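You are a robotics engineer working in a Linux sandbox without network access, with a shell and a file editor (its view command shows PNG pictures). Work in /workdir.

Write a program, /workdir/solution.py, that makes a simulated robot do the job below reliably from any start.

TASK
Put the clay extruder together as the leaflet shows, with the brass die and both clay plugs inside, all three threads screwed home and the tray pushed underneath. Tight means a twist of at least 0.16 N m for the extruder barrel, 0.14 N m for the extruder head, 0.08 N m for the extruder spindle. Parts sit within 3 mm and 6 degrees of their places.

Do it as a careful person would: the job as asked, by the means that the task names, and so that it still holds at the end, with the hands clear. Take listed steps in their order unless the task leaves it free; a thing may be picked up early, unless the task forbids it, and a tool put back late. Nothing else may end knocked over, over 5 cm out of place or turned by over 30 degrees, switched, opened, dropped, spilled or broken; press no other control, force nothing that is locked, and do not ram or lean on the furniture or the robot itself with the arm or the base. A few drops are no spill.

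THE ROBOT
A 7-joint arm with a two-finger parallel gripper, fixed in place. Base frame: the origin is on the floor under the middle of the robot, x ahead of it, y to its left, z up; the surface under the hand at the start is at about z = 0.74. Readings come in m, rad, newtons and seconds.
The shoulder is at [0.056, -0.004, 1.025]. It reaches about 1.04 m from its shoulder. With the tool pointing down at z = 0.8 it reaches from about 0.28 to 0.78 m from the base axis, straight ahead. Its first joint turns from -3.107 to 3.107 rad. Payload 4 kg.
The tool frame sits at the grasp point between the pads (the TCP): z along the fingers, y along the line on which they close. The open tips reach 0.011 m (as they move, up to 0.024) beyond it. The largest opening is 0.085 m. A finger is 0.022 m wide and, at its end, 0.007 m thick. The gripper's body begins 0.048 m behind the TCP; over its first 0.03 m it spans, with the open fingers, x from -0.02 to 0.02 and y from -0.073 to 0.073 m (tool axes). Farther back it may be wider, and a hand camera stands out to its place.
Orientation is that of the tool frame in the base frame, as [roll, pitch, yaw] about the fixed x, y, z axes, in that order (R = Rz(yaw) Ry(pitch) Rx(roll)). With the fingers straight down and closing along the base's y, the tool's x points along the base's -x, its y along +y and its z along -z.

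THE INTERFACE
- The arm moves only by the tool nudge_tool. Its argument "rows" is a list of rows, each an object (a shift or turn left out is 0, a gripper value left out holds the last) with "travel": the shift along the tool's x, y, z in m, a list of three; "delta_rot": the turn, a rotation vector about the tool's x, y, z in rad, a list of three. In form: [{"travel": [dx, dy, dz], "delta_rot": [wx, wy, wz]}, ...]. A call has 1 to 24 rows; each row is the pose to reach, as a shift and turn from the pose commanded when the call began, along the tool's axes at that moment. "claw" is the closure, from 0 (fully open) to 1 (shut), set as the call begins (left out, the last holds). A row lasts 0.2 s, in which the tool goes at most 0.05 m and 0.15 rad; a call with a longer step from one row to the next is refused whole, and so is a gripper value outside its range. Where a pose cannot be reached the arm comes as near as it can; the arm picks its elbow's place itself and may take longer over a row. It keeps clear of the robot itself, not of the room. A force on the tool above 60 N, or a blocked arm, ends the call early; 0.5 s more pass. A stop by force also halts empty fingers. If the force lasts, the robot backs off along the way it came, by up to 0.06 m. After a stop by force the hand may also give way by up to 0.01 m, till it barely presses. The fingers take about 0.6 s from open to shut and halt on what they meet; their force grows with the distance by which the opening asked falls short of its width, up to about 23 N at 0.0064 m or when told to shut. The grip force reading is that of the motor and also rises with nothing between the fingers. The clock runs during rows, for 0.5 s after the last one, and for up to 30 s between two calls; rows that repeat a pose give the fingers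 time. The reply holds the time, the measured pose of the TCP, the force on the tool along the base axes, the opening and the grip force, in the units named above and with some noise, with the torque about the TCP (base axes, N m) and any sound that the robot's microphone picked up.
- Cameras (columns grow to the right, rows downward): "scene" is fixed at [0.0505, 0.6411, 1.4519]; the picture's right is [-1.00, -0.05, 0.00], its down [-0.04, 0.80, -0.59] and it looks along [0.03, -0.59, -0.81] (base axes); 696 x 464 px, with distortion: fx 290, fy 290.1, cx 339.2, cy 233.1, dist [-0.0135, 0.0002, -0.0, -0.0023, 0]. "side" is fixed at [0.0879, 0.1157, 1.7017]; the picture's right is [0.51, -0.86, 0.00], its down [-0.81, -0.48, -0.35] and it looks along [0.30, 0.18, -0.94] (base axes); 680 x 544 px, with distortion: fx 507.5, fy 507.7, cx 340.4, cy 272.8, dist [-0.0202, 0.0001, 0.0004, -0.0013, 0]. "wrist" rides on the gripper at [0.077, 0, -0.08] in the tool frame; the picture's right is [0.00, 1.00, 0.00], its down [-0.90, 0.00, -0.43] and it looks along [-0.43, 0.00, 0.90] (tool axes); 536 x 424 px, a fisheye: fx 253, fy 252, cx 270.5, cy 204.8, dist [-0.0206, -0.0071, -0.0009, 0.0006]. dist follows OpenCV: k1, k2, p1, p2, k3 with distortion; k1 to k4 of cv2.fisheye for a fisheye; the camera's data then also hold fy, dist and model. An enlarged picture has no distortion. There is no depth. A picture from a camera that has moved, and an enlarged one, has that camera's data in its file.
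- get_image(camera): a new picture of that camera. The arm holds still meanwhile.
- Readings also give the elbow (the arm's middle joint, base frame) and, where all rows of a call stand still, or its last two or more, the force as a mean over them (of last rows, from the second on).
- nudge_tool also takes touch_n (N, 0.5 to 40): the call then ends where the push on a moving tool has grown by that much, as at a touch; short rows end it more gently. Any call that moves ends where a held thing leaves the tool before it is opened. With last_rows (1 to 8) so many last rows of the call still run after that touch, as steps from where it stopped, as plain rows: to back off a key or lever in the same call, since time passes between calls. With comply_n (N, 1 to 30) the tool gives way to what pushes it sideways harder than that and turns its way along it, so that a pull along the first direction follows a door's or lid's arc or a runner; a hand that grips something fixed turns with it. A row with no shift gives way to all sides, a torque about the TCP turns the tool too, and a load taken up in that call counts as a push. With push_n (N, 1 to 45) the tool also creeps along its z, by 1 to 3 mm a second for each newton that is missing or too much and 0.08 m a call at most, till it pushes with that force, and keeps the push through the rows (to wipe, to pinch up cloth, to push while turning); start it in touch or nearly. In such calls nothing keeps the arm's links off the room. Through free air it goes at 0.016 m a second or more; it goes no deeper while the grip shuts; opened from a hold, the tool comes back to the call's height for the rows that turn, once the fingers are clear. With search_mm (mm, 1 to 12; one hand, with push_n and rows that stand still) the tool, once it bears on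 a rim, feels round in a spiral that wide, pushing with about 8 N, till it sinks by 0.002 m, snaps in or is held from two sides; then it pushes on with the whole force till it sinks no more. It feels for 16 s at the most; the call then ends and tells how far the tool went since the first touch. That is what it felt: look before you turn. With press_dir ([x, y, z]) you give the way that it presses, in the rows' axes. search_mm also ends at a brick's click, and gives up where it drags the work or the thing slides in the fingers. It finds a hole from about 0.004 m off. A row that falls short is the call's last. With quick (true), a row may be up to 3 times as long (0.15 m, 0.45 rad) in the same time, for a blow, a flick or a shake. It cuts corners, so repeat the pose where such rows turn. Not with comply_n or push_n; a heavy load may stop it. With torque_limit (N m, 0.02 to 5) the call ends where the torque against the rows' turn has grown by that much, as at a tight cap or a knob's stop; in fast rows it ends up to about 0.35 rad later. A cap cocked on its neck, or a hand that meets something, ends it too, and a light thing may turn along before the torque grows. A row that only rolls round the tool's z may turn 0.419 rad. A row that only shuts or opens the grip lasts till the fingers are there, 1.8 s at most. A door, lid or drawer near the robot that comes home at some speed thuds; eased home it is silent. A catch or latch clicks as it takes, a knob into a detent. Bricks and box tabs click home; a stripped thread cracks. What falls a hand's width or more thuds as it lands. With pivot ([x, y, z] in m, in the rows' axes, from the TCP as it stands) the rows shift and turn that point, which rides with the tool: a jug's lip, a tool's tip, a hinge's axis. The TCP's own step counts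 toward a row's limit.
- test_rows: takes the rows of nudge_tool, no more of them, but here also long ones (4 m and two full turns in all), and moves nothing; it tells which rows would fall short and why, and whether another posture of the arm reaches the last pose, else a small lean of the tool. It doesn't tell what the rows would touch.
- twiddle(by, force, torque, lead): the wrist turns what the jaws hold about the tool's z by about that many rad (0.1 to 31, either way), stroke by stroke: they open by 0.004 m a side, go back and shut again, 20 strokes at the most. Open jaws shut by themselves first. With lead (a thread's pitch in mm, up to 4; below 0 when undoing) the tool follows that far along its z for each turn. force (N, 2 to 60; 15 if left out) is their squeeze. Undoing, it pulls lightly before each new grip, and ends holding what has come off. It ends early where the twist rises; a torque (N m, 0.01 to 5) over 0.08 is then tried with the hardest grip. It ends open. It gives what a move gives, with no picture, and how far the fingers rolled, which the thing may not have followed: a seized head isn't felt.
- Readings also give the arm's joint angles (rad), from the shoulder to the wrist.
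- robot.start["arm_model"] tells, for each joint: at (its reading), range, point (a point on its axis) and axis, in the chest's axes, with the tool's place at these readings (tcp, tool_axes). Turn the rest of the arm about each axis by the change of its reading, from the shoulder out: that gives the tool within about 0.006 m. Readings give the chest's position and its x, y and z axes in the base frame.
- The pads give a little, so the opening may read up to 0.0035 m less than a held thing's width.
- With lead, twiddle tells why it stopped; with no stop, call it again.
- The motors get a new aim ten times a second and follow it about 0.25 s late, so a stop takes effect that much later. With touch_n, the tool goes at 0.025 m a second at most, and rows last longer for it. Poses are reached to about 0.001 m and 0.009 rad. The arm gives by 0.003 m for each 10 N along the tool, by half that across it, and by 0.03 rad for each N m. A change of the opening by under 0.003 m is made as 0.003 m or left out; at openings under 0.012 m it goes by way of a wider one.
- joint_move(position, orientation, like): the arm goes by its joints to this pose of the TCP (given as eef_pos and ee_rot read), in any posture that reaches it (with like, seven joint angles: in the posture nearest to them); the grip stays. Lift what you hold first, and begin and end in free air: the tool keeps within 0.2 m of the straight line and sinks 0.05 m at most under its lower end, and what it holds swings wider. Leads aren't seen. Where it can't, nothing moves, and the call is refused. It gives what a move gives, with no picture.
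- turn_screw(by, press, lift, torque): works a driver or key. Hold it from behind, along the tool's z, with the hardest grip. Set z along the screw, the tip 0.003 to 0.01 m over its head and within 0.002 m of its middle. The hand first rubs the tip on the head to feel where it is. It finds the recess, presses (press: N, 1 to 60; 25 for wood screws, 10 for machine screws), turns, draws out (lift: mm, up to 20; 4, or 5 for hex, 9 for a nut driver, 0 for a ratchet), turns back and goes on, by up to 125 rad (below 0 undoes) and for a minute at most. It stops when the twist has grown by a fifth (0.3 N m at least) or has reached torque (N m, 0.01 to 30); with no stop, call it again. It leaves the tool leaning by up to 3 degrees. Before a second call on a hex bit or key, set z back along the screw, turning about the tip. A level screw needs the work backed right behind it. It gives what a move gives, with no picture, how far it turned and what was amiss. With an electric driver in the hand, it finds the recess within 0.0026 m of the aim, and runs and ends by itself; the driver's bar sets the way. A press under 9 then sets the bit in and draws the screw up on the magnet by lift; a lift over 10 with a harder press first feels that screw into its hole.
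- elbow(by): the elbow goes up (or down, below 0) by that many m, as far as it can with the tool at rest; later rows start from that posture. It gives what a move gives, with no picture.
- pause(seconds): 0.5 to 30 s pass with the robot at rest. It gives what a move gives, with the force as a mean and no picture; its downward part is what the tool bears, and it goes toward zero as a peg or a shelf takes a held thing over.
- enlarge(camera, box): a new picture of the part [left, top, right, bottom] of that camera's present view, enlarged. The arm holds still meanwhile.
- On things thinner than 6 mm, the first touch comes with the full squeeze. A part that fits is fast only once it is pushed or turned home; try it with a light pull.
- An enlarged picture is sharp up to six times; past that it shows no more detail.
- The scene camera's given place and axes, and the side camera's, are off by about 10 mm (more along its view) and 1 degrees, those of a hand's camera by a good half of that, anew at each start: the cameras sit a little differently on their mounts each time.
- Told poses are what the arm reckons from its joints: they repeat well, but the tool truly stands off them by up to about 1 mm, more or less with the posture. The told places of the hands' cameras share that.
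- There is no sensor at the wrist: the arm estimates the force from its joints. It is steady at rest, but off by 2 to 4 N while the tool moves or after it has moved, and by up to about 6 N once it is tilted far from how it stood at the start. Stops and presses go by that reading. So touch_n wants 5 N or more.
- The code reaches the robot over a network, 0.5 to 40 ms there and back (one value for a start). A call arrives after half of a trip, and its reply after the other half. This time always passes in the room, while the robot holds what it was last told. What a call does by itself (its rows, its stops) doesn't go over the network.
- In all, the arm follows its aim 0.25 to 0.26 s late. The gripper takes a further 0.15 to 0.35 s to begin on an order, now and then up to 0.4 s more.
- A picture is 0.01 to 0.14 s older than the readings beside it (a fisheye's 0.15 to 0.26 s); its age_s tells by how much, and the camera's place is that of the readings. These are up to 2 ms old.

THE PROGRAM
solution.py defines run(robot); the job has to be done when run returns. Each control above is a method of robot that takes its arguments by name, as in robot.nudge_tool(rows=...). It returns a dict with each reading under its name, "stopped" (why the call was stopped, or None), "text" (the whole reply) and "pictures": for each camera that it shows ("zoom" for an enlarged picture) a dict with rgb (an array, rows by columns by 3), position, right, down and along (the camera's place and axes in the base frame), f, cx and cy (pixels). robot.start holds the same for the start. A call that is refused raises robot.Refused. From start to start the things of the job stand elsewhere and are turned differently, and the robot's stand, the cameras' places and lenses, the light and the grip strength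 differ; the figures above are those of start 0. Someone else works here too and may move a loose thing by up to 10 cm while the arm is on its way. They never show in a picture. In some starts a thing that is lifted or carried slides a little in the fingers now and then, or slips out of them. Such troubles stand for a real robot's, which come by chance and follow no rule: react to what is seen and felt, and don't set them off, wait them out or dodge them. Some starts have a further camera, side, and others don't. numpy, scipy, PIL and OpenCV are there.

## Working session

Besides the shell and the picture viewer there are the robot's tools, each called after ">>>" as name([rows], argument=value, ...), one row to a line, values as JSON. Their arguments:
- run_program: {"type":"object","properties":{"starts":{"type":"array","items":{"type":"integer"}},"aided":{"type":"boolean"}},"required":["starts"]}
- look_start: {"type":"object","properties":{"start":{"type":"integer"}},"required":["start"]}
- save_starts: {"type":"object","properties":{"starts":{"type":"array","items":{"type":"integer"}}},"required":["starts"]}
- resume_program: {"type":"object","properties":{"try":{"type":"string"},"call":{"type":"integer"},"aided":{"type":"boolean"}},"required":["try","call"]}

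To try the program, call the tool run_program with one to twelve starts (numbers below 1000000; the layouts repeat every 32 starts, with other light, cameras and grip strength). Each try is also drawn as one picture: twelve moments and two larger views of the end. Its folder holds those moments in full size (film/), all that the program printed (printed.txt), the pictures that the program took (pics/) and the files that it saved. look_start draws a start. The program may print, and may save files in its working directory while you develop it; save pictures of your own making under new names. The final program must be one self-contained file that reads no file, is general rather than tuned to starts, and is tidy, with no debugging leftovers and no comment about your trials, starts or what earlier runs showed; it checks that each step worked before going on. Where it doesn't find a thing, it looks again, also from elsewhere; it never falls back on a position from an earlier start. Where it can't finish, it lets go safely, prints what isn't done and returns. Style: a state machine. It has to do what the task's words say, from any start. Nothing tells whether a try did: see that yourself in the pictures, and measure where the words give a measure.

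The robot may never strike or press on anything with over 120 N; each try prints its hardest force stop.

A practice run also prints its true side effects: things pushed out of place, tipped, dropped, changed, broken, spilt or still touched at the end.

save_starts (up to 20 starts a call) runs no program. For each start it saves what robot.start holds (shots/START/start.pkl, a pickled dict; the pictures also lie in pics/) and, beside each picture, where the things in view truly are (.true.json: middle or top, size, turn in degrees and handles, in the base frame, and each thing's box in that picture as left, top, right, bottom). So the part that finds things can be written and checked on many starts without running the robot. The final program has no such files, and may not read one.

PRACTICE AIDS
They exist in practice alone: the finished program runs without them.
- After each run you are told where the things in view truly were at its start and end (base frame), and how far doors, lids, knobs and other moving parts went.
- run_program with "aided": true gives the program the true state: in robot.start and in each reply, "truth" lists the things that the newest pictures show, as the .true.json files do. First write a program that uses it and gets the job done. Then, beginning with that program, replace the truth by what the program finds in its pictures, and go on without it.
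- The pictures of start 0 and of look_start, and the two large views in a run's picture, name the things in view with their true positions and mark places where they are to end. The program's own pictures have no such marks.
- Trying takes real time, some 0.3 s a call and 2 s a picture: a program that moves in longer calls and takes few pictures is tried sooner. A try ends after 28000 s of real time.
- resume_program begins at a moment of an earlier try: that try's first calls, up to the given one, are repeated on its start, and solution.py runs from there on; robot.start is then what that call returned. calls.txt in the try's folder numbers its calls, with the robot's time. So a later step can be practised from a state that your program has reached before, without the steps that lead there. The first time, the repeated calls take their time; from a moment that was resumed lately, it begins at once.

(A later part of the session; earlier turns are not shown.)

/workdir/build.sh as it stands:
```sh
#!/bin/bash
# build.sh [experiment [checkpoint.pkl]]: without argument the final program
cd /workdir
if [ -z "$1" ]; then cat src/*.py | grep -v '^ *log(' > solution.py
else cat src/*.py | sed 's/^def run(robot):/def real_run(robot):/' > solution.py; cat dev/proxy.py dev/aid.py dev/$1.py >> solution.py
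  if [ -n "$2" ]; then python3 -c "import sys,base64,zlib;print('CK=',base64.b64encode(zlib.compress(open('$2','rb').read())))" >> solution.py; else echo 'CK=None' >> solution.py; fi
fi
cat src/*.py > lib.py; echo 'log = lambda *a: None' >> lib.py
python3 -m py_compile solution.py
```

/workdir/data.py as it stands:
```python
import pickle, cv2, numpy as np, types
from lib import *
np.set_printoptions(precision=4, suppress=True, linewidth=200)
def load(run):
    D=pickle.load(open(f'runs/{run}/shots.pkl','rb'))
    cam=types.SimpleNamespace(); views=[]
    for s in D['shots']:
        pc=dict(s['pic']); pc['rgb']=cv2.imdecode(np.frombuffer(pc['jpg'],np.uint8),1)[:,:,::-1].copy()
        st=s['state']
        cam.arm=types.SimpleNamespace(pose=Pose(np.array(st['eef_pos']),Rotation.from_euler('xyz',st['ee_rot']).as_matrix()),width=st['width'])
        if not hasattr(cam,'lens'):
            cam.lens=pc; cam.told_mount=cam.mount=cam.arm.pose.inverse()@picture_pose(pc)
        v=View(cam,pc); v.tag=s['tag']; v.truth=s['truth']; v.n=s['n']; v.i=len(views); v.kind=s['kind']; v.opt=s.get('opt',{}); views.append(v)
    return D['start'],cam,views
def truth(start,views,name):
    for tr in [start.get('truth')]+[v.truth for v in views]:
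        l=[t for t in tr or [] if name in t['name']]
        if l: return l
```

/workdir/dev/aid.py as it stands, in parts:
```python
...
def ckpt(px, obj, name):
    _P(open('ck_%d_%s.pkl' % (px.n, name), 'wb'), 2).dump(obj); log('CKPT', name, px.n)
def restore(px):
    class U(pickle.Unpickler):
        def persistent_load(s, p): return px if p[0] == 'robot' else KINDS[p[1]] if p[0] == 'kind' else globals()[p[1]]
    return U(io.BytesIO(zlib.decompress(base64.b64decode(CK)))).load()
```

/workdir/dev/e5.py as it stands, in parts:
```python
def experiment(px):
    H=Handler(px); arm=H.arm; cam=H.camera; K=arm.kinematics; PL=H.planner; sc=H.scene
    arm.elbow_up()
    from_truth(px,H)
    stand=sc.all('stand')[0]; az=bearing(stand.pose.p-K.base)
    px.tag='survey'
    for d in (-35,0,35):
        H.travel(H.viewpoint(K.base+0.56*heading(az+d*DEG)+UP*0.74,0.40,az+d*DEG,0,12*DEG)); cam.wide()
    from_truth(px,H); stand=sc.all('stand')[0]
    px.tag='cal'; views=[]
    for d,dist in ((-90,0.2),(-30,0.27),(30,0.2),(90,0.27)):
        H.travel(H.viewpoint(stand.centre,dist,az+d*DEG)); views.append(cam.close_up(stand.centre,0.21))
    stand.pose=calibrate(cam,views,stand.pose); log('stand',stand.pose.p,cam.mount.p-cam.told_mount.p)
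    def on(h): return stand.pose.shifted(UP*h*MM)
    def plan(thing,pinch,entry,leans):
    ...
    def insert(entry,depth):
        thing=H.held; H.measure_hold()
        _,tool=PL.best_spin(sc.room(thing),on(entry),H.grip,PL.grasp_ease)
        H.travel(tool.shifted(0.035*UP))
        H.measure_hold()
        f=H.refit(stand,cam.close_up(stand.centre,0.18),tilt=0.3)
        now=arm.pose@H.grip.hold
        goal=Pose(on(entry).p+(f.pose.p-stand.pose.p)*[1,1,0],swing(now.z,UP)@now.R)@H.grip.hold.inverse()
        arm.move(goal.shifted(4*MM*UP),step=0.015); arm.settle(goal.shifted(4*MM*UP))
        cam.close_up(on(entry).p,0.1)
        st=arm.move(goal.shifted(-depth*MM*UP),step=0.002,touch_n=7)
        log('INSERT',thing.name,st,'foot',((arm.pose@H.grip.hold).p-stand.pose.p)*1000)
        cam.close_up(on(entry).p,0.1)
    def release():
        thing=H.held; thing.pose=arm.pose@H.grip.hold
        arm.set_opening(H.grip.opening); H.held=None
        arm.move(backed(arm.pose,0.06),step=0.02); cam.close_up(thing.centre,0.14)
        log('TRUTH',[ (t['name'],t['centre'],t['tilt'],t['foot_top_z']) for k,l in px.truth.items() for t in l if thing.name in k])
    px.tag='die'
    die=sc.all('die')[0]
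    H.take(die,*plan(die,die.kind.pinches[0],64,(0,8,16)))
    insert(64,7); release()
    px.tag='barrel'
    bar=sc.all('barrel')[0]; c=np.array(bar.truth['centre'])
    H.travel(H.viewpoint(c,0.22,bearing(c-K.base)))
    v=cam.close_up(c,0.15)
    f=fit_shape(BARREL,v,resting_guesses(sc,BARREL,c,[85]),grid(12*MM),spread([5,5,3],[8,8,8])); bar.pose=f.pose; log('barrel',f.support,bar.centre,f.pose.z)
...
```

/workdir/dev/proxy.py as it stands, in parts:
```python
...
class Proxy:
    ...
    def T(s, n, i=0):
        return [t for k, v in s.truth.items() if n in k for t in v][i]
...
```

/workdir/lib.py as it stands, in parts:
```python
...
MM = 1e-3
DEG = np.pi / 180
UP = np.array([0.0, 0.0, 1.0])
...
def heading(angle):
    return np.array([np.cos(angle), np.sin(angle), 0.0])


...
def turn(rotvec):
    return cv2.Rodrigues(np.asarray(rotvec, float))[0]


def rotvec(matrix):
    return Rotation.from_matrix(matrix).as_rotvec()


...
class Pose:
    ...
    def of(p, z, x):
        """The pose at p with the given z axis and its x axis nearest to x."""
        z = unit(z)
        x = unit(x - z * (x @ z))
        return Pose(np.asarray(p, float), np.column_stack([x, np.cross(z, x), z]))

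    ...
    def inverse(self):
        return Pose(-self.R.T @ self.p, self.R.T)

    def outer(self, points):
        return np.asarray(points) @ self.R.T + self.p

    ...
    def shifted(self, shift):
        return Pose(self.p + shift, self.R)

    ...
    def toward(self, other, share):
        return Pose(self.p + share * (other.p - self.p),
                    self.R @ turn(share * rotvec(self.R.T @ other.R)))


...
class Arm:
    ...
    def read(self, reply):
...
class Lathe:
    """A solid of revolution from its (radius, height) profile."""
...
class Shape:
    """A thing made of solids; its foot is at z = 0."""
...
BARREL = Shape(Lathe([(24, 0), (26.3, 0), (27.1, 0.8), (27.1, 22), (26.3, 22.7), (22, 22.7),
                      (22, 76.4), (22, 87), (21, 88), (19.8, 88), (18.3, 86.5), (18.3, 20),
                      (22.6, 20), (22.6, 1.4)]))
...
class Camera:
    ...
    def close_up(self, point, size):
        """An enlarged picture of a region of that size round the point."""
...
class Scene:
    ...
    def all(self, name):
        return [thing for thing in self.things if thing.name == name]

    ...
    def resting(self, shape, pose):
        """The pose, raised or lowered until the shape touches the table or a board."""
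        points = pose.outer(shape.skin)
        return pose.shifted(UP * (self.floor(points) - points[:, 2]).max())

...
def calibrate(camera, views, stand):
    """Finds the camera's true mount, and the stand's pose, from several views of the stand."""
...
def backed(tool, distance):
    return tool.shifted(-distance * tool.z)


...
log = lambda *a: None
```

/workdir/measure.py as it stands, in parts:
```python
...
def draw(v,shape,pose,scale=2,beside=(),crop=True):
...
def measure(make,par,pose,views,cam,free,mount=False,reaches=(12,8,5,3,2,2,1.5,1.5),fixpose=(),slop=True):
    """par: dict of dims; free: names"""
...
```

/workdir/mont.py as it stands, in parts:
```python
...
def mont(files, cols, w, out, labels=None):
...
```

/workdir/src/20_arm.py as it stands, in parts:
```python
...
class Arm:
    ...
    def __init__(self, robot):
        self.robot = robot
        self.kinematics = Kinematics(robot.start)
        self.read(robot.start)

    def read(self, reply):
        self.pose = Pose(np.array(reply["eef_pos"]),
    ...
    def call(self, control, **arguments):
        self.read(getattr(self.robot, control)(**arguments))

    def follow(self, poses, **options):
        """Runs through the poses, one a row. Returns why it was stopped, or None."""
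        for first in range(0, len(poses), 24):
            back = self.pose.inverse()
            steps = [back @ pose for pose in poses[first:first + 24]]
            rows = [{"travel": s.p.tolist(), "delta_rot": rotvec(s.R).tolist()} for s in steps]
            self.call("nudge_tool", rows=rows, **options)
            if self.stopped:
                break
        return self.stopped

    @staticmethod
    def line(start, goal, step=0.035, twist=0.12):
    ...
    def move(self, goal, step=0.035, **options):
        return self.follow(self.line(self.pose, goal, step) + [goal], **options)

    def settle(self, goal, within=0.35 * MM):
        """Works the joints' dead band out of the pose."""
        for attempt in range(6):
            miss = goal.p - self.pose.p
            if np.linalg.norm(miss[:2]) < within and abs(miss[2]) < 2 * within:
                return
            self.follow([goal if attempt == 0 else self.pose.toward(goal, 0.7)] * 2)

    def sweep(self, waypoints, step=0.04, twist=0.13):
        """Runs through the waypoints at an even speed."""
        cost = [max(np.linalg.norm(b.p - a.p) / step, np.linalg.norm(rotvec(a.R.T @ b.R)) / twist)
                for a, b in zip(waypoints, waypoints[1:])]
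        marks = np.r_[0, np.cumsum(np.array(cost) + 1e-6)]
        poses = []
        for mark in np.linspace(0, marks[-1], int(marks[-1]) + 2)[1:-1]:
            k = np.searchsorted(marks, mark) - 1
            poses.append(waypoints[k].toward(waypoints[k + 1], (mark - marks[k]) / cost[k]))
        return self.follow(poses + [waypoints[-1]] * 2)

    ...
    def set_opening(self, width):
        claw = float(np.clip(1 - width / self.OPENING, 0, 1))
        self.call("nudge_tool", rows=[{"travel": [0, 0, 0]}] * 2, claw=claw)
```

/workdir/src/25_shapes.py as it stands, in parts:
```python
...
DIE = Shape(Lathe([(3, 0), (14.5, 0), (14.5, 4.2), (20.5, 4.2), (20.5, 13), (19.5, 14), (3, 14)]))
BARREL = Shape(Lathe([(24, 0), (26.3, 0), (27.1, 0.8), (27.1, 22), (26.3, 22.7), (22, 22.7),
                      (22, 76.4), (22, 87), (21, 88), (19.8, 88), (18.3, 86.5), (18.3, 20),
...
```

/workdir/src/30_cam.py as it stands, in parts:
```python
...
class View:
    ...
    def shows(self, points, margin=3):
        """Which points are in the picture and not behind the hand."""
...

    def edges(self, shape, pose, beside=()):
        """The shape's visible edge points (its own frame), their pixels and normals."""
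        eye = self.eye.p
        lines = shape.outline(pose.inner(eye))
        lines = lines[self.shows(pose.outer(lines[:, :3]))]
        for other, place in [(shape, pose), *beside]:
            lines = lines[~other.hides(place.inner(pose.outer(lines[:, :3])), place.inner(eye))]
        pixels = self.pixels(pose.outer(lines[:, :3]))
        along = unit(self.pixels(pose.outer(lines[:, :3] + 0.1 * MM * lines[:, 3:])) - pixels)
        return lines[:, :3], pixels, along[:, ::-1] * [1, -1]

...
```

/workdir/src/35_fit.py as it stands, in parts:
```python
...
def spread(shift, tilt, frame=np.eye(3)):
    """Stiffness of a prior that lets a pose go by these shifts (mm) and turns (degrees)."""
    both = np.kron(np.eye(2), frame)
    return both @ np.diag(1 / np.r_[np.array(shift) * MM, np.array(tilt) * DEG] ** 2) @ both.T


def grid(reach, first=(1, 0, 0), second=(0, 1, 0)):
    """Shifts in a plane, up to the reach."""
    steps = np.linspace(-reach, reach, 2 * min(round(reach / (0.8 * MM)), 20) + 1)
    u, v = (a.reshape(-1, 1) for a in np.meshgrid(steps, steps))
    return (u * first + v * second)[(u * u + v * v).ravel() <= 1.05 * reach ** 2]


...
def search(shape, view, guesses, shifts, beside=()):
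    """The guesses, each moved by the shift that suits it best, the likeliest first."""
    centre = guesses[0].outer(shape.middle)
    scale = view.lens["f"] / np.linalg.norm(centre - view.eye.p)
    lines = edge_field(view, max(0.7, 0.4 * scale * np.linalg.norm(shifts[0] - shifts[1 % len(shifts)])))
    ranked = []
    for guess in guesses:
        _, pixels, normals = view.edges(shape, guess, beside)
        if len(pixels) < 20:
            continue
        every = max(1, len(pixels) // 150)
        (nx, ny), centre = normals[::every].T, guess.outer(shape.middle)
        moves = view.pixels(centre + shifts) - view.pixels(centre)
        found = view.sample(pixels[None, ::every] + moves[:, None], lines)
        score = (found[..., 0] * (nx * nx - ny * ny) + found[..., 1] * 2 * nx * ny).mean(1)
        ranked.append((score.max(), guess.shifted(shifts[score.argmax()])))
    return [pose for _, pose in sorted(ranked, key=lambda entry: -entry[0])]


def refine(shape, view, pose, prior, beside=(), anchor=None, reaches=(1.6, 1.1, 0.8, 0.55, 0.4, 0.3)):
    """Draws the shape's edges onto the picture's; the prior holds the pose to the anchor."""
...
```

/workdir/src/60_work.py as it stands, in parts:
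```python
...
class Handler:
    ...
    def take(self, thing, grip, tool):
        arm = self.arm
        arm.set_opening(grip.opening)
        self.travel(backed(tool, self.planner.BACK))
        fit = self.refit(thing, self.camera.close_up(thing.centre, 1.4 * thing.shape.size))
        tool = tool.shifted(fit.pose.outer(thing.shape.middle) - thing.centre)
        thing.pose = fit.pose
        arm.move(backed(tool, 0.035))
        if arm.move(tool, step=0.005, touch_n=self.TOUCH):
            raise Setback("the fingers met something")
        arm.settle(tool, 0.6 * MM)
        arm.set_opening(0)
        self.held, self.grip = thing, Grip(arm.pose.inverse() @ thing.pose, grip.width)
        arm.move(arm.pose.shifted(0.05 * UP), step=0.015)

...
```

View /workdir/runs/009_start0/film.png

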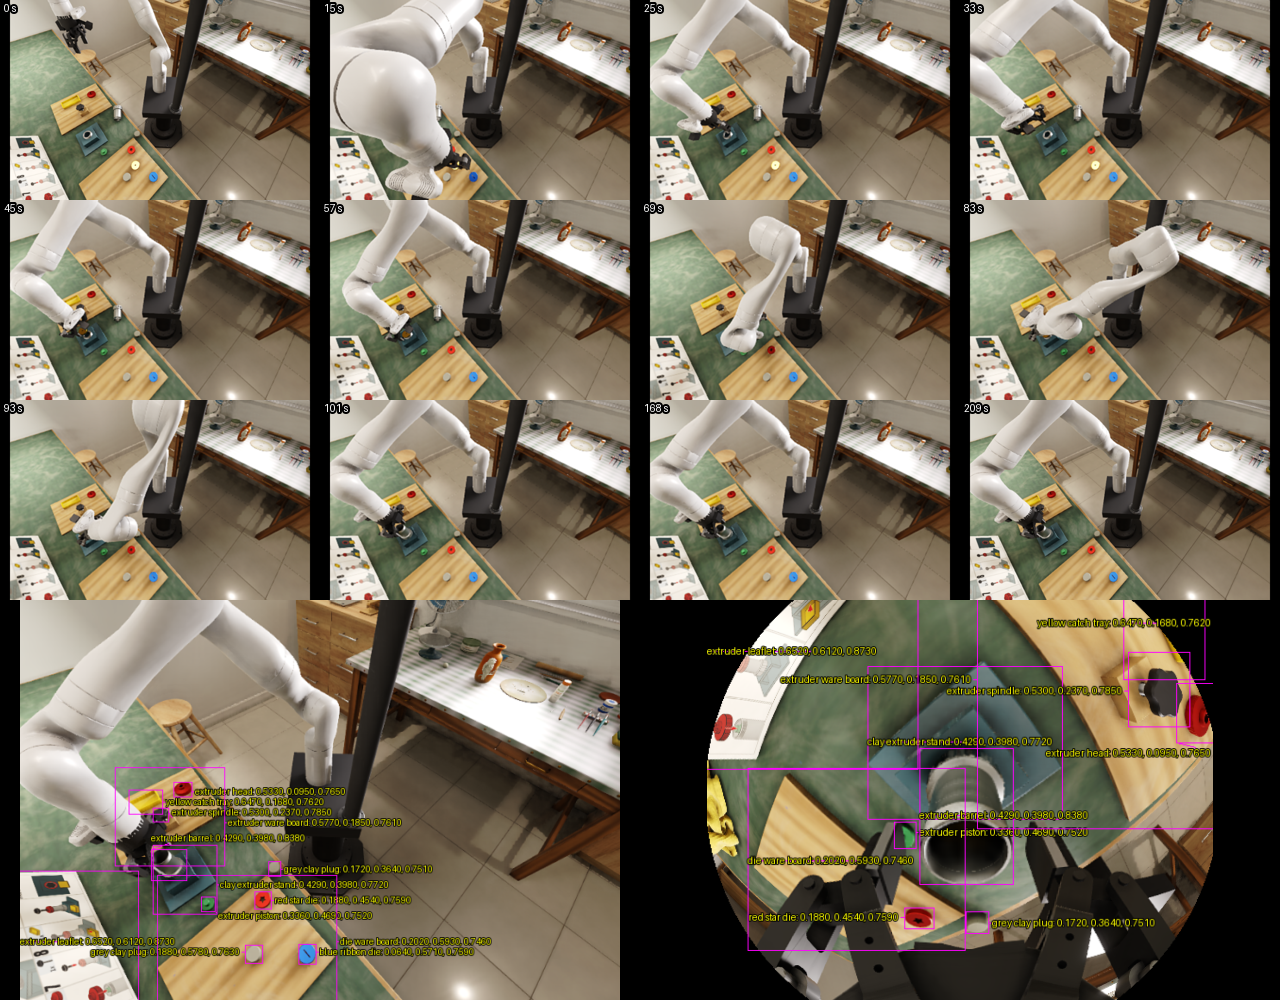

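```bash
cd /workdir && python3 - <<'E'
from measure import *
start,cam,views=load('009_start0')
print([(v.i,v.n,v.tag) for v in views])
vs=[v for v in views if v.n in (48,52,58,61,62,66,68,71,74,85)]
mont([v.rgb[:,:,::-1].copy() for v in vs],5,320,'v/a.png',[str(v.n) for v in vs])
E
```

```text
[(0, 1, ''), (1, 5, 'survey'), (2, 7, 'survey'), (3, 9, 'survey'), (4, 12, 'cal'), (5, 14, 'cal'), (6, 17, 'cal'), (7, 20, 'cal'), (8, 23, 'die'), (9, 28, 'die'), (10, 31, 'die'), (11, 32, 'die'), (12, 40, 'die'), (13, 42, 'die'), (14, 45, 'die'), (15, 48, 'barrel'), (16, 52, 'barrel'), (17, 58, 'barrel'), (18, 61, 'barrel'), (19, 62, 'barrel'), (20, 66, 'barrel'), (21, 68, 'barrel'), (22, 71, 'barrel'), (23, 74, 'barrel'), (24, 83, 'barrel'), (25, 85, 'barrel')]
```

View /workdir/v/a.png

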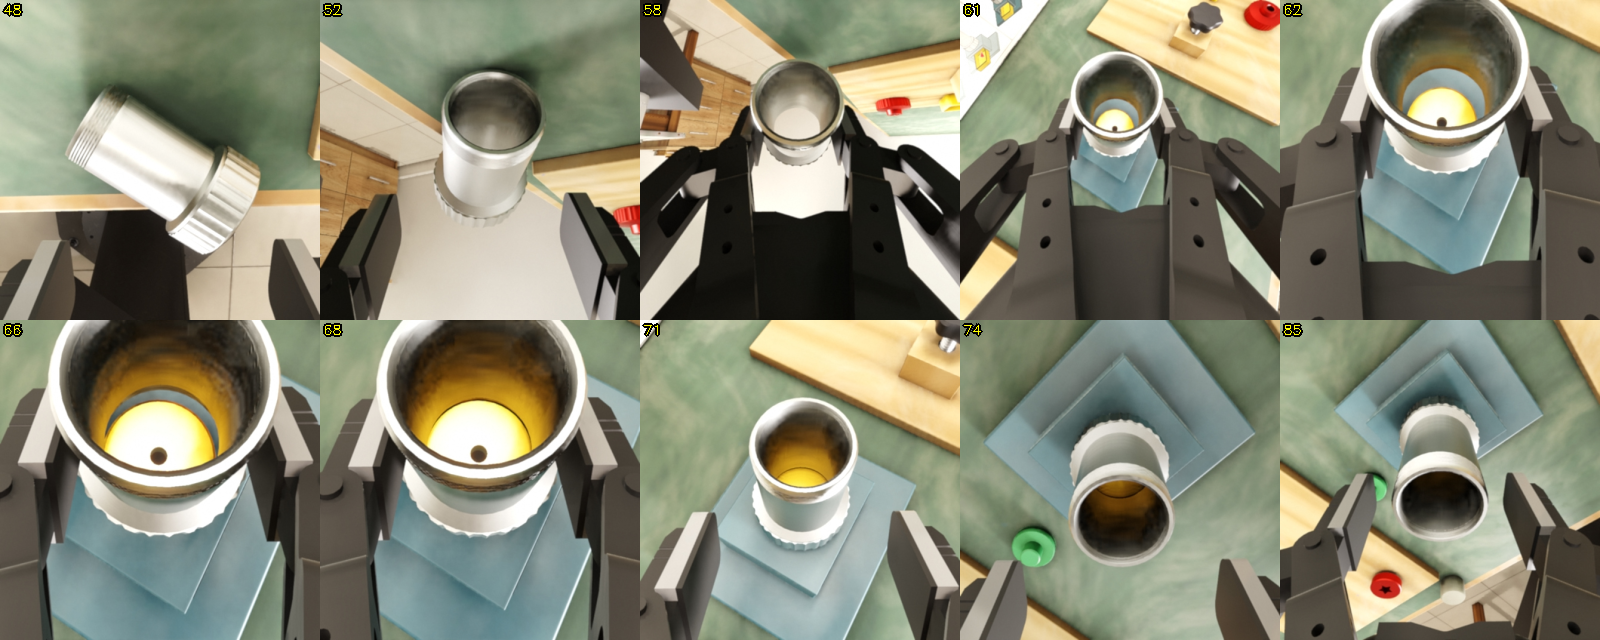

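```bash
cd /workdir && python3 - <<'E'
s=open('src/30_cam.py').read()
s=s.replace('''    def edges(self, shape, pose, beside=()):''','''    def edges(self, shape, pose, beside=(), most=1200):''')
s=s.replace('''        lines = lines[self.shows(pose.outer(lines[:, :3]))]
''','''        lines = lines[::len(lines) // most + 1]
        lines = lines[self.shows(pose.outer(lines[:, :3]))]
''')
open('src/30_cam.py','w').write(s)
s=open('src/35_fit.py').read()
s=s.replace('''view.edges(shape, guess, beside)
        if len(pixels) < 20:
            continue
        every = max(1, len(pixels) // 150)
        (nx, ny), centre = normals[::every].T, guess.outer(shape.middle)
''','''view.edges(shape, guess, beside, 300)
        if len(pixels) < 12:
            continue
        (nx, ny), centre = normals.T, guess.outer(shape.middle)
''').replace('pixels[None, ::every]','pixels[None]')
open('src/35_fit.py','w').write(s)
s=open('data.py').read()
s+='''
def calib(run,start,cam,views):
    t=truth(start,views,'stand')[0]
    return calibrate(cam,[v for v in views if v.tag=='cal'],Pose(np.array(t['centre'])*[1,1,0]+UP*.74,turn(UP*t['yaw']*DEG)))
'''
open('data.py','w').write(s)
E
./build.sh e5; python3 - <<'E'
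from measure import *
import time
start,cam,views=load('009_start0'); S=calib('',start,cam,views)
sc=Scene(); c=np.array([0.311,0.24,0.766]); v=views[15]
G=[sc.resting(BARREL,Pose(c-turn(heading(w*DEG)*85*DEG)@BARREL.middle,turn(heading(w*DEG)*85*DEG))) for w in range(0,360,5)]
G+=[sc.resting(BARREL,Pose(c-turn(heading(w*DEG)*95*DEG)@BARREL.middle,turn(heading(w*DEG)*95*DEG))) for w in range(0,360,5)]
t=time.time(); R=search(BARREL,v,G,grid(12*MM)); print(time.time()-t)
ims=[]
for p in R[:3]:
    f=refine(BARREL,v,p,spread([5,5,3],[8,8,8])); print(p.z,f.pose.z,f.pose.outer(BARREL.middle),f.support)
f=refine(BARREL,v,R[0],spread([5,5,3],[8,8,8]))
ims.append(draw(v,BARREL,f.pose))
f=refine(BARREL,views[16],f.pose,spread([5,5,3],[8,8,8])); print(f.support,f.pose.z,f.pose.outer(BARREL.middle));ims.append(draw(views[16],BARREL,f.pose))
for i,h in ((22,58),(23,58),(25,54)):
    f=refine(BARREL,views[i],S.shifted(UP*h*MM),spread([5,5,3],[8,8,8])); print(f.support,f.pose.z,(f.pose.p-S.p)*1000);ims.append(draw(views[i],BARREL,f.pose))
mont(ims,3,500,'v/a.png')
E
```

```text
0.358731746673584
[-0.173   0.9811 -0.0872] [-0.1805  0.9788 -0.0967] [0.3096 0.2401 0.7655] 0.44531741432894256
[-0.2578  0.9623 -0.0872] [-0.1972  0.9753 -0.0995] [0.31   0.24   0.7655] 0.4356179264287183
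[-0.0868  0.9924 -0.0872] [-0.1622  0.9769 -0.1391] [0.3102 0.2397 0.7644] 0.34315915119484114
0.5343841952172148 [-0.1879  0.9777 -0.0935] [0.3107 0.2398 0.7659]
0.37992823650403174 [0.0017 0.0019 1.    ] [ 1.1561 -0.4423 57.5245]
0.49488266432656647 [-0.0129 -0.0023  0.9999] [ 0.6235 -0.125  57.211 ]
0.5432486505276657 [ 0.0083 -0.0027  1.    ] [-0.3928  0.1794 54.31  ]
```

View /workdir/v/a.png

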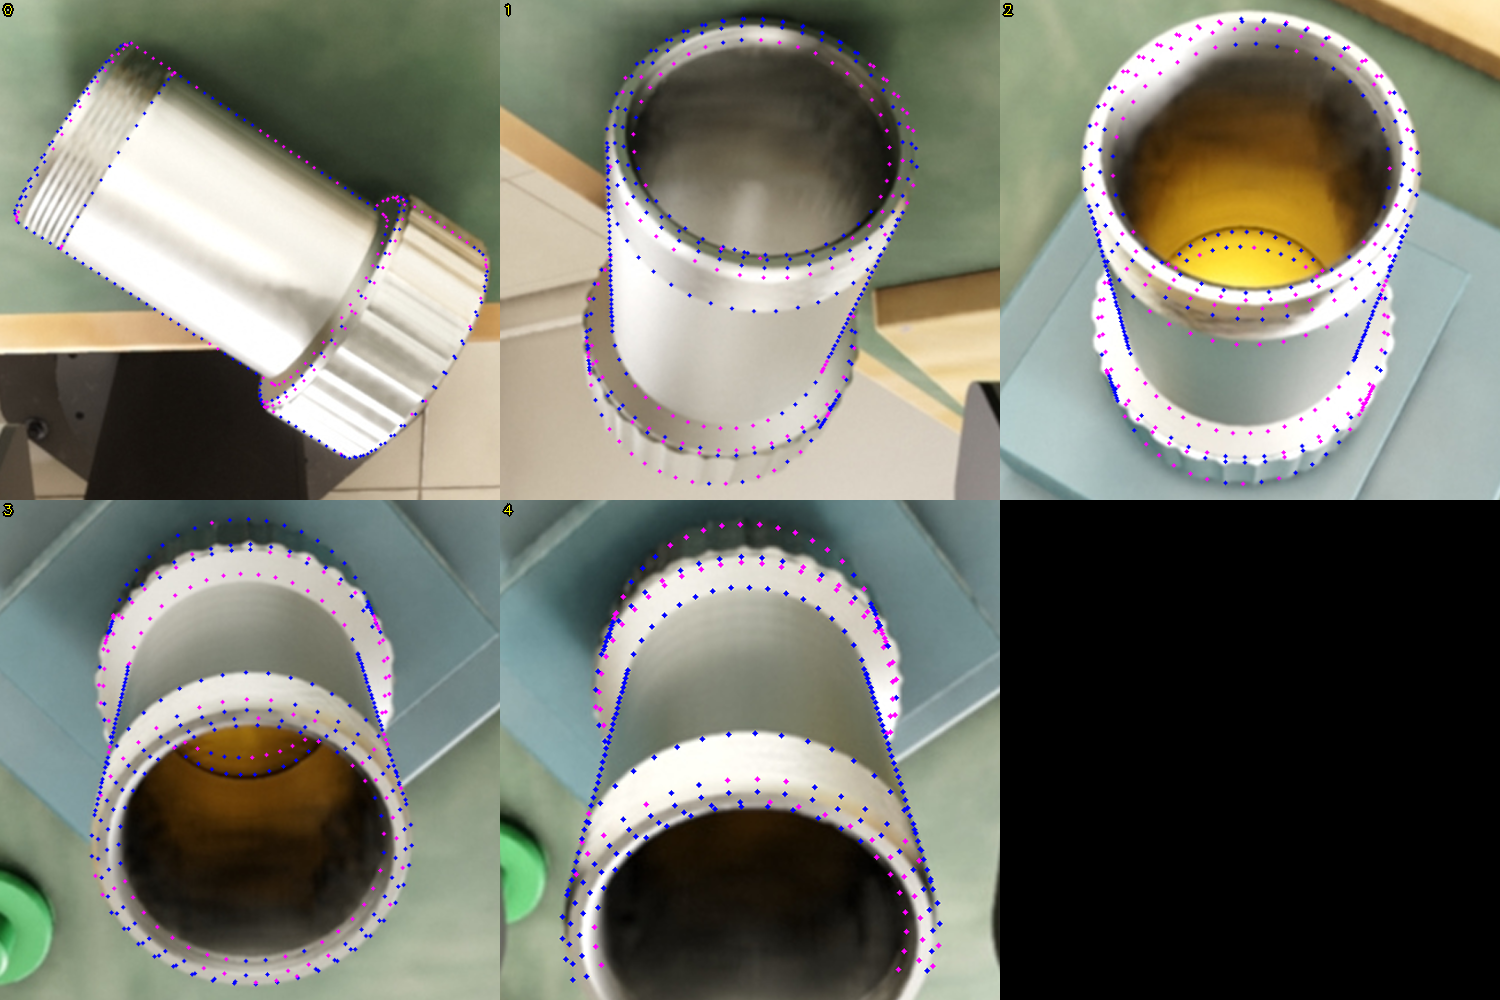

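```bash
cd /workdir && cat > m4.py <<'E'
from measure import *
start,cam,views=load('009_start0'); S=calib('',start,cam,views)
def make(p):
    return Shape(Lathe([(23.5,0),(p['R'],0),(p['R'],p['hc']),(p['rt'],p['hc']),(p['rt'],p['ht']),(p['ro'],p['ht']),(p['ro'],p['h1']),(p['r1'],88),(p['r2'],88),(p['rb'],p['h2']),(p['rb'],20),(22.6,20)]))
par=dict(R=27,hc=22,rt=21.7,ht=76.4,ro=22,h1=87,r1=21,r2=19.8,rb=18.5,h2=86.7)
for idx,pose in (((22,23),S.shifted(UP*.058)),((24,),S.shifted(UP*.056)),((25,),S.shifted(UP*.054)),((15,16),Pose.of(np.array([0.3103,0.24,0.7657])-.044*np.array([-.187,.978,-.095]),np.array([-.187,.978,-.095]),UP))):
    p,P,sh=measure(make,par,pose,[views[i] for i in idx],cam,list(par),reaches=(5,4,3,2,2,1.5,1.5,1.5),fixpose=(2,3,4,5) if idx[0]>20 else (),slop=True)
ims=[cv2.resize(views[20].rgb[:300,:,::-1],None,fx=2.5,fy=2.5,interpolation=cv2.INTER_CUBIC)]
cv2.imwrite('v/a.png',ims[0])
E
python3 m4.py
```

```text
rms 0.61 support 0.65 pose [0.4281 0.3986 0.798 ] -47.1 z [0. 0. 1.]
{'R': 27.94, 'hc': 23.79, 'rt': 22.03, 'ht': 76.19, 'ro': 22.0, 'h1': 86.45, 'r1': 21.06, 'r2': 19.44, 'rb': 18.25, 'h2': 84.73}
dx [ 1.5 -6.   2.2  2.4]
rms 0.54 support 0.7 pose [0.4278 0.3983 0.796 ] -47.1 z [ 0. -0.  1.]
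{'R': 27.47, 'hc': 24.22, 'rt': 21.97, 'ht': 75.77, 'ro': 22.0, 'h1': 89.51, 'r1': 21.15, 'r2': 19.36, 'rb': 19.26, 'h2': 88.12}
dx [-0.4  0.3]
rms 0.52 support 0.7 pose [0.4278 0.3984 0.794 ] -47.1 z [-0. -0.  1.]
{'R': 27.64, 'hc': 24.14, 'rt': 22.01, 'ht': 75.66, 'ro': 22.0, 'h1': 89.52, 'r1': 21.19, 'r2': 19.47, 'rb': 18.5, 'h2': 86.87}
dx [0.3 0.4]
rms 0.57 support 0.61 pose [0.3176 0.1977 0.7689] 83.6 z [-0.1848  0.979  -0.0863]
{'R': 26.8, 'hc': 22.78, 'rt': 21.8, 'ht': 76.29, 'ro': 22.0, 'h1': 86.52, 'r1': 20.85, 'r2': 19.4, 'rb': 18.29, 'h2': 86.81}
dx [1.2 1.6 2.9 3.9]
```

```bash
cd /workdir && python3 - <<'E'
s=open('src/25_shapes.py').read()
a=s.index('BARREL = '); b=s.index('PLUG = ')
s=s[:a]+'''BARREL = Shape(Lathe([(24, 0), (27.2, 0.4), (27.2, 23.7), (22, 24), (22, 76), (22, 87), (21.1, 88),
                      (19.4, 88), (18.3, 86.8), (18.3, 20), (22.6, 20), (22.6, 1.4)]))
'''+s[b:]
open('src/25_shapes.py','w').write(s)
s=open('src/20_arm.py').read()
s=s.replace('''        self.read(getattr(self.robot, control)(**arguments))
''','''        self.read(getattr(self.robot, control)(**arguments))
        self.aim = self.pose
''')
s=s.replace('''        self.read(robot.start)
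''','''        self.read(robot.start)
        self.aim = self.pose
''')
s=s.replace('''            back = self.pose.inverse()
            steps = [back @ pose for pose in poses[first:first + 24]]
''','''            batch = poses[first:first + 24]
            steps = [self.aim.inverse() @ pose for pose in batch]
''')
s=s.replace('''            if self.stopped:
                break
''','''            if self.stopped:
                break
            log('   miss', (self.pose.p - batch[-1].p) * 1000, np.degrees(rotvec(self.pose.R @ batch[-1].R.T)))
            self.aim = batch[-1].toward(self.pose, 0.0)
''')
a=s.index('    def settle'); b=s.index('    def sweep')
s=s[:a]+s[b:]
s=s.replace('''self.call("nudge_tool", rows=[{"travel": [0, 0, 0]}] * 2, claw=claw)''','''self.follow([self.aim] * 2, claw=claw)''')
open('src/20_arm.py','w').write(s)
s=open('src/60_work.py').read()
s=s.replace("        arm.settle(tool, 0.6 * MM)\n","")
open('src/60_work.py','w').write(s)
s=open('dev/e5.py').read()
a=s.index("    def on(h)"); b=s.index("    px.tag='die'")
t='''def experiment(px):
    H=restore(px); arm=H.arm; cam=H.camera; K=arm.kinematics; PL=H.planner; sc=H.scene
    arm.call('pause',seconds=.5)
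    stand=sc.all('stand')[0]
'''+s[a:b].replace("; arm.settle(goal.shifted(4*MM*UP))","")+'''
    sc.all('barrel')[0].pose=on(54)
    arm.move(backed(arm.pose,.06))
    for thing,depth,foot in ((sc.all('plug')[0],10,74),(sc.all('plug')[1],10,97),(sc.all('piston')[0],9,120),(sc.all('head')[0],14,134),(sc.all('spindle')[0],14,152)):
        px.tag=thing.name; entry=156 if thing.name=='spindle' else 142
        H.take(thing,*plan(thing,thing.kind.pinches[0],entry,(0,)))
        insert(entry,depth)
        ckpt(px,H,thing.name)
        if thing.name in('head','spindle'):
            for k in range(4):
                arm.call('twiddle',by=20,lead=1.5,torque=0.22 if thing.name=='head' else .13); cam.close_up(on(entry).p,0.14); log('TRUTH',px.T(thing.name))
                if 'stopped' in arm.text: break
        release(); thing.pose=on(foot)
    ckpt(px,H,'tray')
'''
open('dev/e6.py','w').write(t)
E
./build.sh e6 runs/009_start0/ck_81_barrel_regrasp.pkl; tail -5 runs/009_start0/calls.txt | cut -c1-200
```

```text
81 106.0 s nudge_tool
82 167.8 s twiddle
83 167.8 s enlarge
84 208.6 s twiddle
85 208.6 s enlarge
```

>>> resume_program(try="009_start0", call=84, aided=true)

```text
start 0: the program ran to its end; ended at 262 s after 35 calls; force stops 0; side effects: none; picture: runs/010_start0/film.png
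truly, at the start (base frame, m): clay extruder stand middle [0.429, 0.398, 0.772], turned -47.0 degrees; brass twig die middle [0.156, 0.526, 0.759], turned 173.0 degrees; grey clay plug middle [0.172, 0.364, 0.751], turned 15.0 degrees; grey clay plug middle [0.188, 0.578, 0.763], turned 137.0 degrees; extruder piston middle [0.336, 0.469, 0.752], turned 149.0 degrees; yellow catch tray middle [0.647, 0.168, 0.762], turned -48.0 degrees; extruder barrel middle [0.311, 0.24, 0.766], turned 157.0 degrees; extruder head middle [0.533, 0.095, 0.765], turned -53.0 degrees; extruder spindle middle [0.53, 0.237, 0.785], turned -48.0 degrees; extruder ware board middle [0.577, 0.185, 0.761], turned -48.0 degrees
truly, at the end (base frame, m): clay extruder stand middle [0.429, 0.398, 0.772], turned -47.0 degrees; brass twig die middle [0.429, 0.398, 0.807], turned -107.0 degrees; grey clay plug middle [0.429, 0.398, 0.825], turned 168.0 degrees; grey clay plug middle [0.449, 0.557, 0.759], turned -34.0 degrees; extruder piston middle [0.337, 0.462, 0.752], turned 148.0 degrees; yellow catch tray middle [0.647, 0.168, 0.762], turned -48.0 degrees; extruder barrel middle [0.429, 0.398, 0.838], turned 160.0 degrees; extruder head middle [0.533, 0.095, 0.765], turned -53.0 degrees; extruder spindle middle [0.53, 0.237, 0.785], turned -48.0 degrees; red star die middle [0.188, 0.454, 0.759], turned -43.0 degrees; die ware board middle [0.202, 0.593, 0.746], turned -43.0 degrees; extruder leaflet middle [0.652, 0.612, 0.873], turned -41.0 degrees; blue ribbon die middle [0.064, 0.571, 0.759], turned -43.0 degrees; extruder ware board middle [0.577, 0.185, 0.761], turned -48.0 degrees; yellow kingfisher t-shirt middle [0.335, 0.9, 0.772], its own corners (two of the hem, then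 the upper outer ends) [[0.282, 0.84, 0.741], [0.327, 0.898, 0.741], [0.439, 0.865, 0.741], [0.242, 0.915, 0.741]], the middle of its top edge [0.41, 0.943, 0.745], 20% lying open
Traceback (most recent call last):
  File "solution.py", line 934, in run
    try: experiment(px)
         ~~~~~~~~~~^^^^
  File "solution.py", line 1005, in experiment
    insert(entry,depth)
    ~~~~~~^^^^^^^^^^^^^
  File "solution.py", line 984, in insert
    H.travel(tool.shifted(0.035*UP))
    ~~~~~~~~^^^^^^^^^^^^^^^^^^^^^^^^
  File "solution.py", line 854, in travel
    raise Setback(f"the arm was stopped on its way: {stopped}")
<run_path>.Setback: the arm was stopped on its way: stopped in row 19: the held thing left the tool; the commanded pose is now the measured one
```

```bash
cd /workdir && cat > lg.sh <<'E'
#!/bin/bash
# lg.sh run [from-regex]: compact log
f=$(ls -d runs/$1*)/log.txt
sed -n "/${2:-.}/,\$p" $f | grep -v ' pic \|^lean' | sed 's/ q \[[^]]*\]//; s/ M \[[^]]*\]//; s/mean force: \[[^]]*\]//; s/; the commanded pose.*//; s/the force on the tool changed by as much as was asked/TOUCH/; s/out of reach, approached as far as the arm can/OOR/; s/  */ /g' | cut -c1-${3:-220}
E
chmod +x lg.sh; ./lg.sh 010 | head -90; grep -n "the held" -B3 runs/010_start0/log.txt | cut -c1-400 | head
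```

```text
#1 209.6 pause 0 {'seconds': 0.5} [427.7 398.2 886.1] F [0.3, 0.6, -0.2] w64.9 g0 
#2 210.7 nudge 3 [428.5 397.7 946.7] F [0.0, -0.5, -1.2] w64.9 g0 
 miss [ 0.231 -0.0166 0.6046] [ 0.0066 -0.1144 -0. ]
#3 212.2 nudge 2 {'claw': 0.414} [428.4 397.7 946.3] F [0.0, -0.3, -1.0] w49.6 g0 
 miss [ 0.131 -0.0166 0.2046] [ 0.0066 -0.1144 -0. ]
#4 217.5 nudge 24 [204.8 380.9 884.4] F [0.9, 2.0, -0.1] w49.6 g0 
 miss [ 0.3072 -0.1832 -0.3115] [ 0.1748 -0.2336 -0.0967]
#5 219.2 nudge 6 [171.4 363.8 834.8] F [-0.5, -1.2, -1.3] w49.6 g0 
 miss [-0.6 -0.2 -1.0032] [ 0.1939 -0.1525 0.229 ]
#6 221.0 elbow 0 {'by': 0.3} [172.7 364.4 835. ] F [-0.4, 0.4, -1.9] w49.6 g0 OOR: row 1
refit plug 0.82 [-1.1307 -0.225 0.677 ] tilt 0.1
#8 222.0 nudge 2 [170.2 363.4 812.4] F [-0.5, 1.5, -0.3] w49.6 g0 
 miss [-0.6545 -0.3941 0.9198] [-0.2773 -0.1605 0.1142]
#9 224.3 nudge 9 {'touch_n': 7.0} [169.7 363.4 777.3] F [0.5, 0.0, -0.2] w49.6 g0 
 miss [-1.1545 -0.3941 0.8198] [-0.2773 -0.1605 0.1142]
#10 226.1 nudge 2 {'claw': 1.0} [169.7 363.4 777.4] F [0.7, 0.2, -0.2] w33.7 g22 
 miss [-1.1545 -0.3941 0.9198] [-0.2777 -0.1599 -0.1149]
#11 227.6 nudge 5 [169.5 363. 827.8] F [0.1, 1.3, -3.2] w33.7 g22 
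 miss [-0.2 -0.4 0.4] [-0.4619 -0.0011 0.0008]
hold plug 0.71 [-0.3342 0.1931 -0.3015] axis [ 0.0032 -0.0027 -1. ] [ 0.0003 -0.0035 -1. ]
#13 233.1 nudge 24 [372.7 408.8 933.5] F [-0.8, 0.5, -2.8] w33.7 g22 
 miss [-0.4384 -0.2717 -0.5971] [-0.474 0.142 -0.1134]
#14 235.0 nudge 7 [428.8 397.8 953.7] F [-1.5, 0.9, -1.3] w33.7 g23 
 miss [-0.3104 -0.5002 -0.2274] [-0.4738 0.0326 -0.1012]
#15 236.1 elbow 0 {'by': 0.3} [428.6 397.8 953.8] F [-0.5, 2.5, -1.4] w33.7 g22 OOR: row 1
hold plug 0.65 [ 0.2582 0.0353 -0.5257] axis [ 0.0033 -0.0015 -1. ] [ 0.0032 -0.0027 -1. ]
refit stand 0.34 [0.0415 0.3618 0.5419] tilt 0.3
#18 237.5 nudge 4 [429. 398.8 922.6] F [1.3, 0.6, -1.4] w33.7 g23 
 miss [0.1048 0.0468 0.1991] [ 0.1177 -0.0996 -0.0553]
#20 239.8 nudge 9 {'touch_n': 7} [428.8 398.5 908.9] F [-0.5, 0.7, -0.7] w33.7 g22 
 miss [-0.0952 -0.2532 0.4991] [ 0.1199 -0.0423 -0.0554]
INSERT plug None foot [ -0.0268 0.1858 132.4981]
CKPT plug 21
#22 241.2 nudge 2 {'claw': 0.414} [428.8 398.5 908.9] F [-0.3, 0.6, -0.3] w49.6 g0 
 miss [-0.0952 -0.2532 0.4991] [ 0.1199 -0.0423 -0.0554]
#23 242.7 nudge 5 [428.5 398. 969.2] F [-0.4, -0.1, -1.8] w49.6 g0 
 miss [-0.0518 -0.294 0.3009] [-0.0022 -0.0573 0. ]
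TRUTH [('grey clay plug', [0.429, 0.398, 0.825], 0, [0.814, 0.837]), ('grey clay plug', [0.188, 0.578, 0.763], 0, [0.752, 0.775])]
#25 243.8 nudge 2 {'claw': 0.414} [428.4 398.1 969. ] F [-0.3, -0.2, -2.0] w49.6 g0 
 miss [-0.1518 -0.194 0.1009] [0. 0. 0.]
#26 249.3 nudge 24 [220.8 566.1 862.5] F [0.3, 1.3, -0.9] w49.6 g0 
 miss [0.286 0.7385 0.6266] [ 0.2913 0.0998 -0.2917]
#27 250.6 nudge 4 [188.6 578.8 848. ] F [0.8, -1.2, -1.1] w49.6 g0 
 miss [0.6 0.8 0.1968] [ 0.1303 0.2791 -0.1788]
#28 251.6 elbow 0 {'by': 0.3} [188.3 578.8 848.6] F [0.9, -0.2, -1.3] w49.6 g0 OOR: row 1
refit plug 0.8 [-1.1318 -0.0264 0.8338] tilt 0.2
#30 252.5 nudge 2 [187.1 577.9 823.3] F [1.1, 0.0, -2.0] w49.6 g0 
 miss [ 0.2619 -0.1003 -0.3369] [-0.2557 -0.2586 0.2222]
#31 254.7 nudge 8 {'touch_n': 7.0} [187.2 577.8 788.3] F [-0.6, -0.4, 0.0] w49.6 g0 
 miss [ 0.3619 -0.2003 -0.3369] [-0.2557 -0.2586 0.2222]
#32 256.0 nudge 2 {'claw': 1.0} [187.2 577.8 788.3] F [-0.9, -0.2, 0.1] w33.7 g23 
 miss [ 0.3619 -0.2003 -0.3369] [-0.2557 -0.2586 0.2222]
#33 257.5 nudge 5 [187.3 577.8 838.2] F [-0.3, -1.6, -2.7] w33.7 g23 
 miss [ 0.1 0. -0.1] [0. 0. 0.]
hold plug 0.72 [-0.1379 -0.3235 -0.1217] axis [ 0.0002 -0.0029 -1. ] [-0.0012 -0.0026 -1. ]
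#35 261.8 nudge 24 [348. 486.2 910.1] F [-1.2, 1.3, -1.0] w0.0 g16 heard: thud | stopped in row 19: the held thing left the tool
Traceback (most recent call last):
 File "solution.py", line 934, in run
 try: experiment(px)
 ~~~~~~~~~~^^^^
 File "solution.py", line 1005, in experiment
 insert(entry,depth)
 ~~~~~~^^^^^^^^^^^^^
 File "solution.py", line 984, in insert
 H.travel(tool.shifted(0.035*UP))
 ~~~~~~~~^^^^^^^^^^^^^^^^^^^^^^^^
 File "solution.py", line 854, in travel
 raise Setback(f"the arm was stopped on its way: {stopped}")
<run_path>.Setback: the arm was stopped on its way: stopped in row 19: the held thing left the tool

64-   miss [ 0.1  0.  -0.1] [0. 0. 0.]
65-#34 pic 8 plug {'camera': 'wrist', 'box': [224, 193, 325, 294]}
66-hold plug 0.72 [-0.1379 -0.3235 -0.1217] axis [ 0.0002 -0.0029 -1.    ] [-0.0012 -0.0026 -1.    ]
67:#35 261.8 nudge 24  [348.  486.2 910.1] F [-1.2, 1.3, -1.0] M [-0.15, -0.28, -0.11] w0.0 g16 q [ 1.2   0.72  0.31  1.27 -0.22  1.18  0.15] heard: thud | stopped in row 19: the held thing left the tool; the commanded pose is now the measured one
--
77-    ~~~~~~~~^^^^^^^^^^^^^^^^^^^^^^^^
78-  File "solution.py", line 854, in travel
79-    raise Setback(f"the arm was stopped on its way: {stopped}")
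80:<run_path>.Setback: the arm was stopped on its way: stopped in row 19: the held thing left the tool; the commanded pose is now the measured one
```

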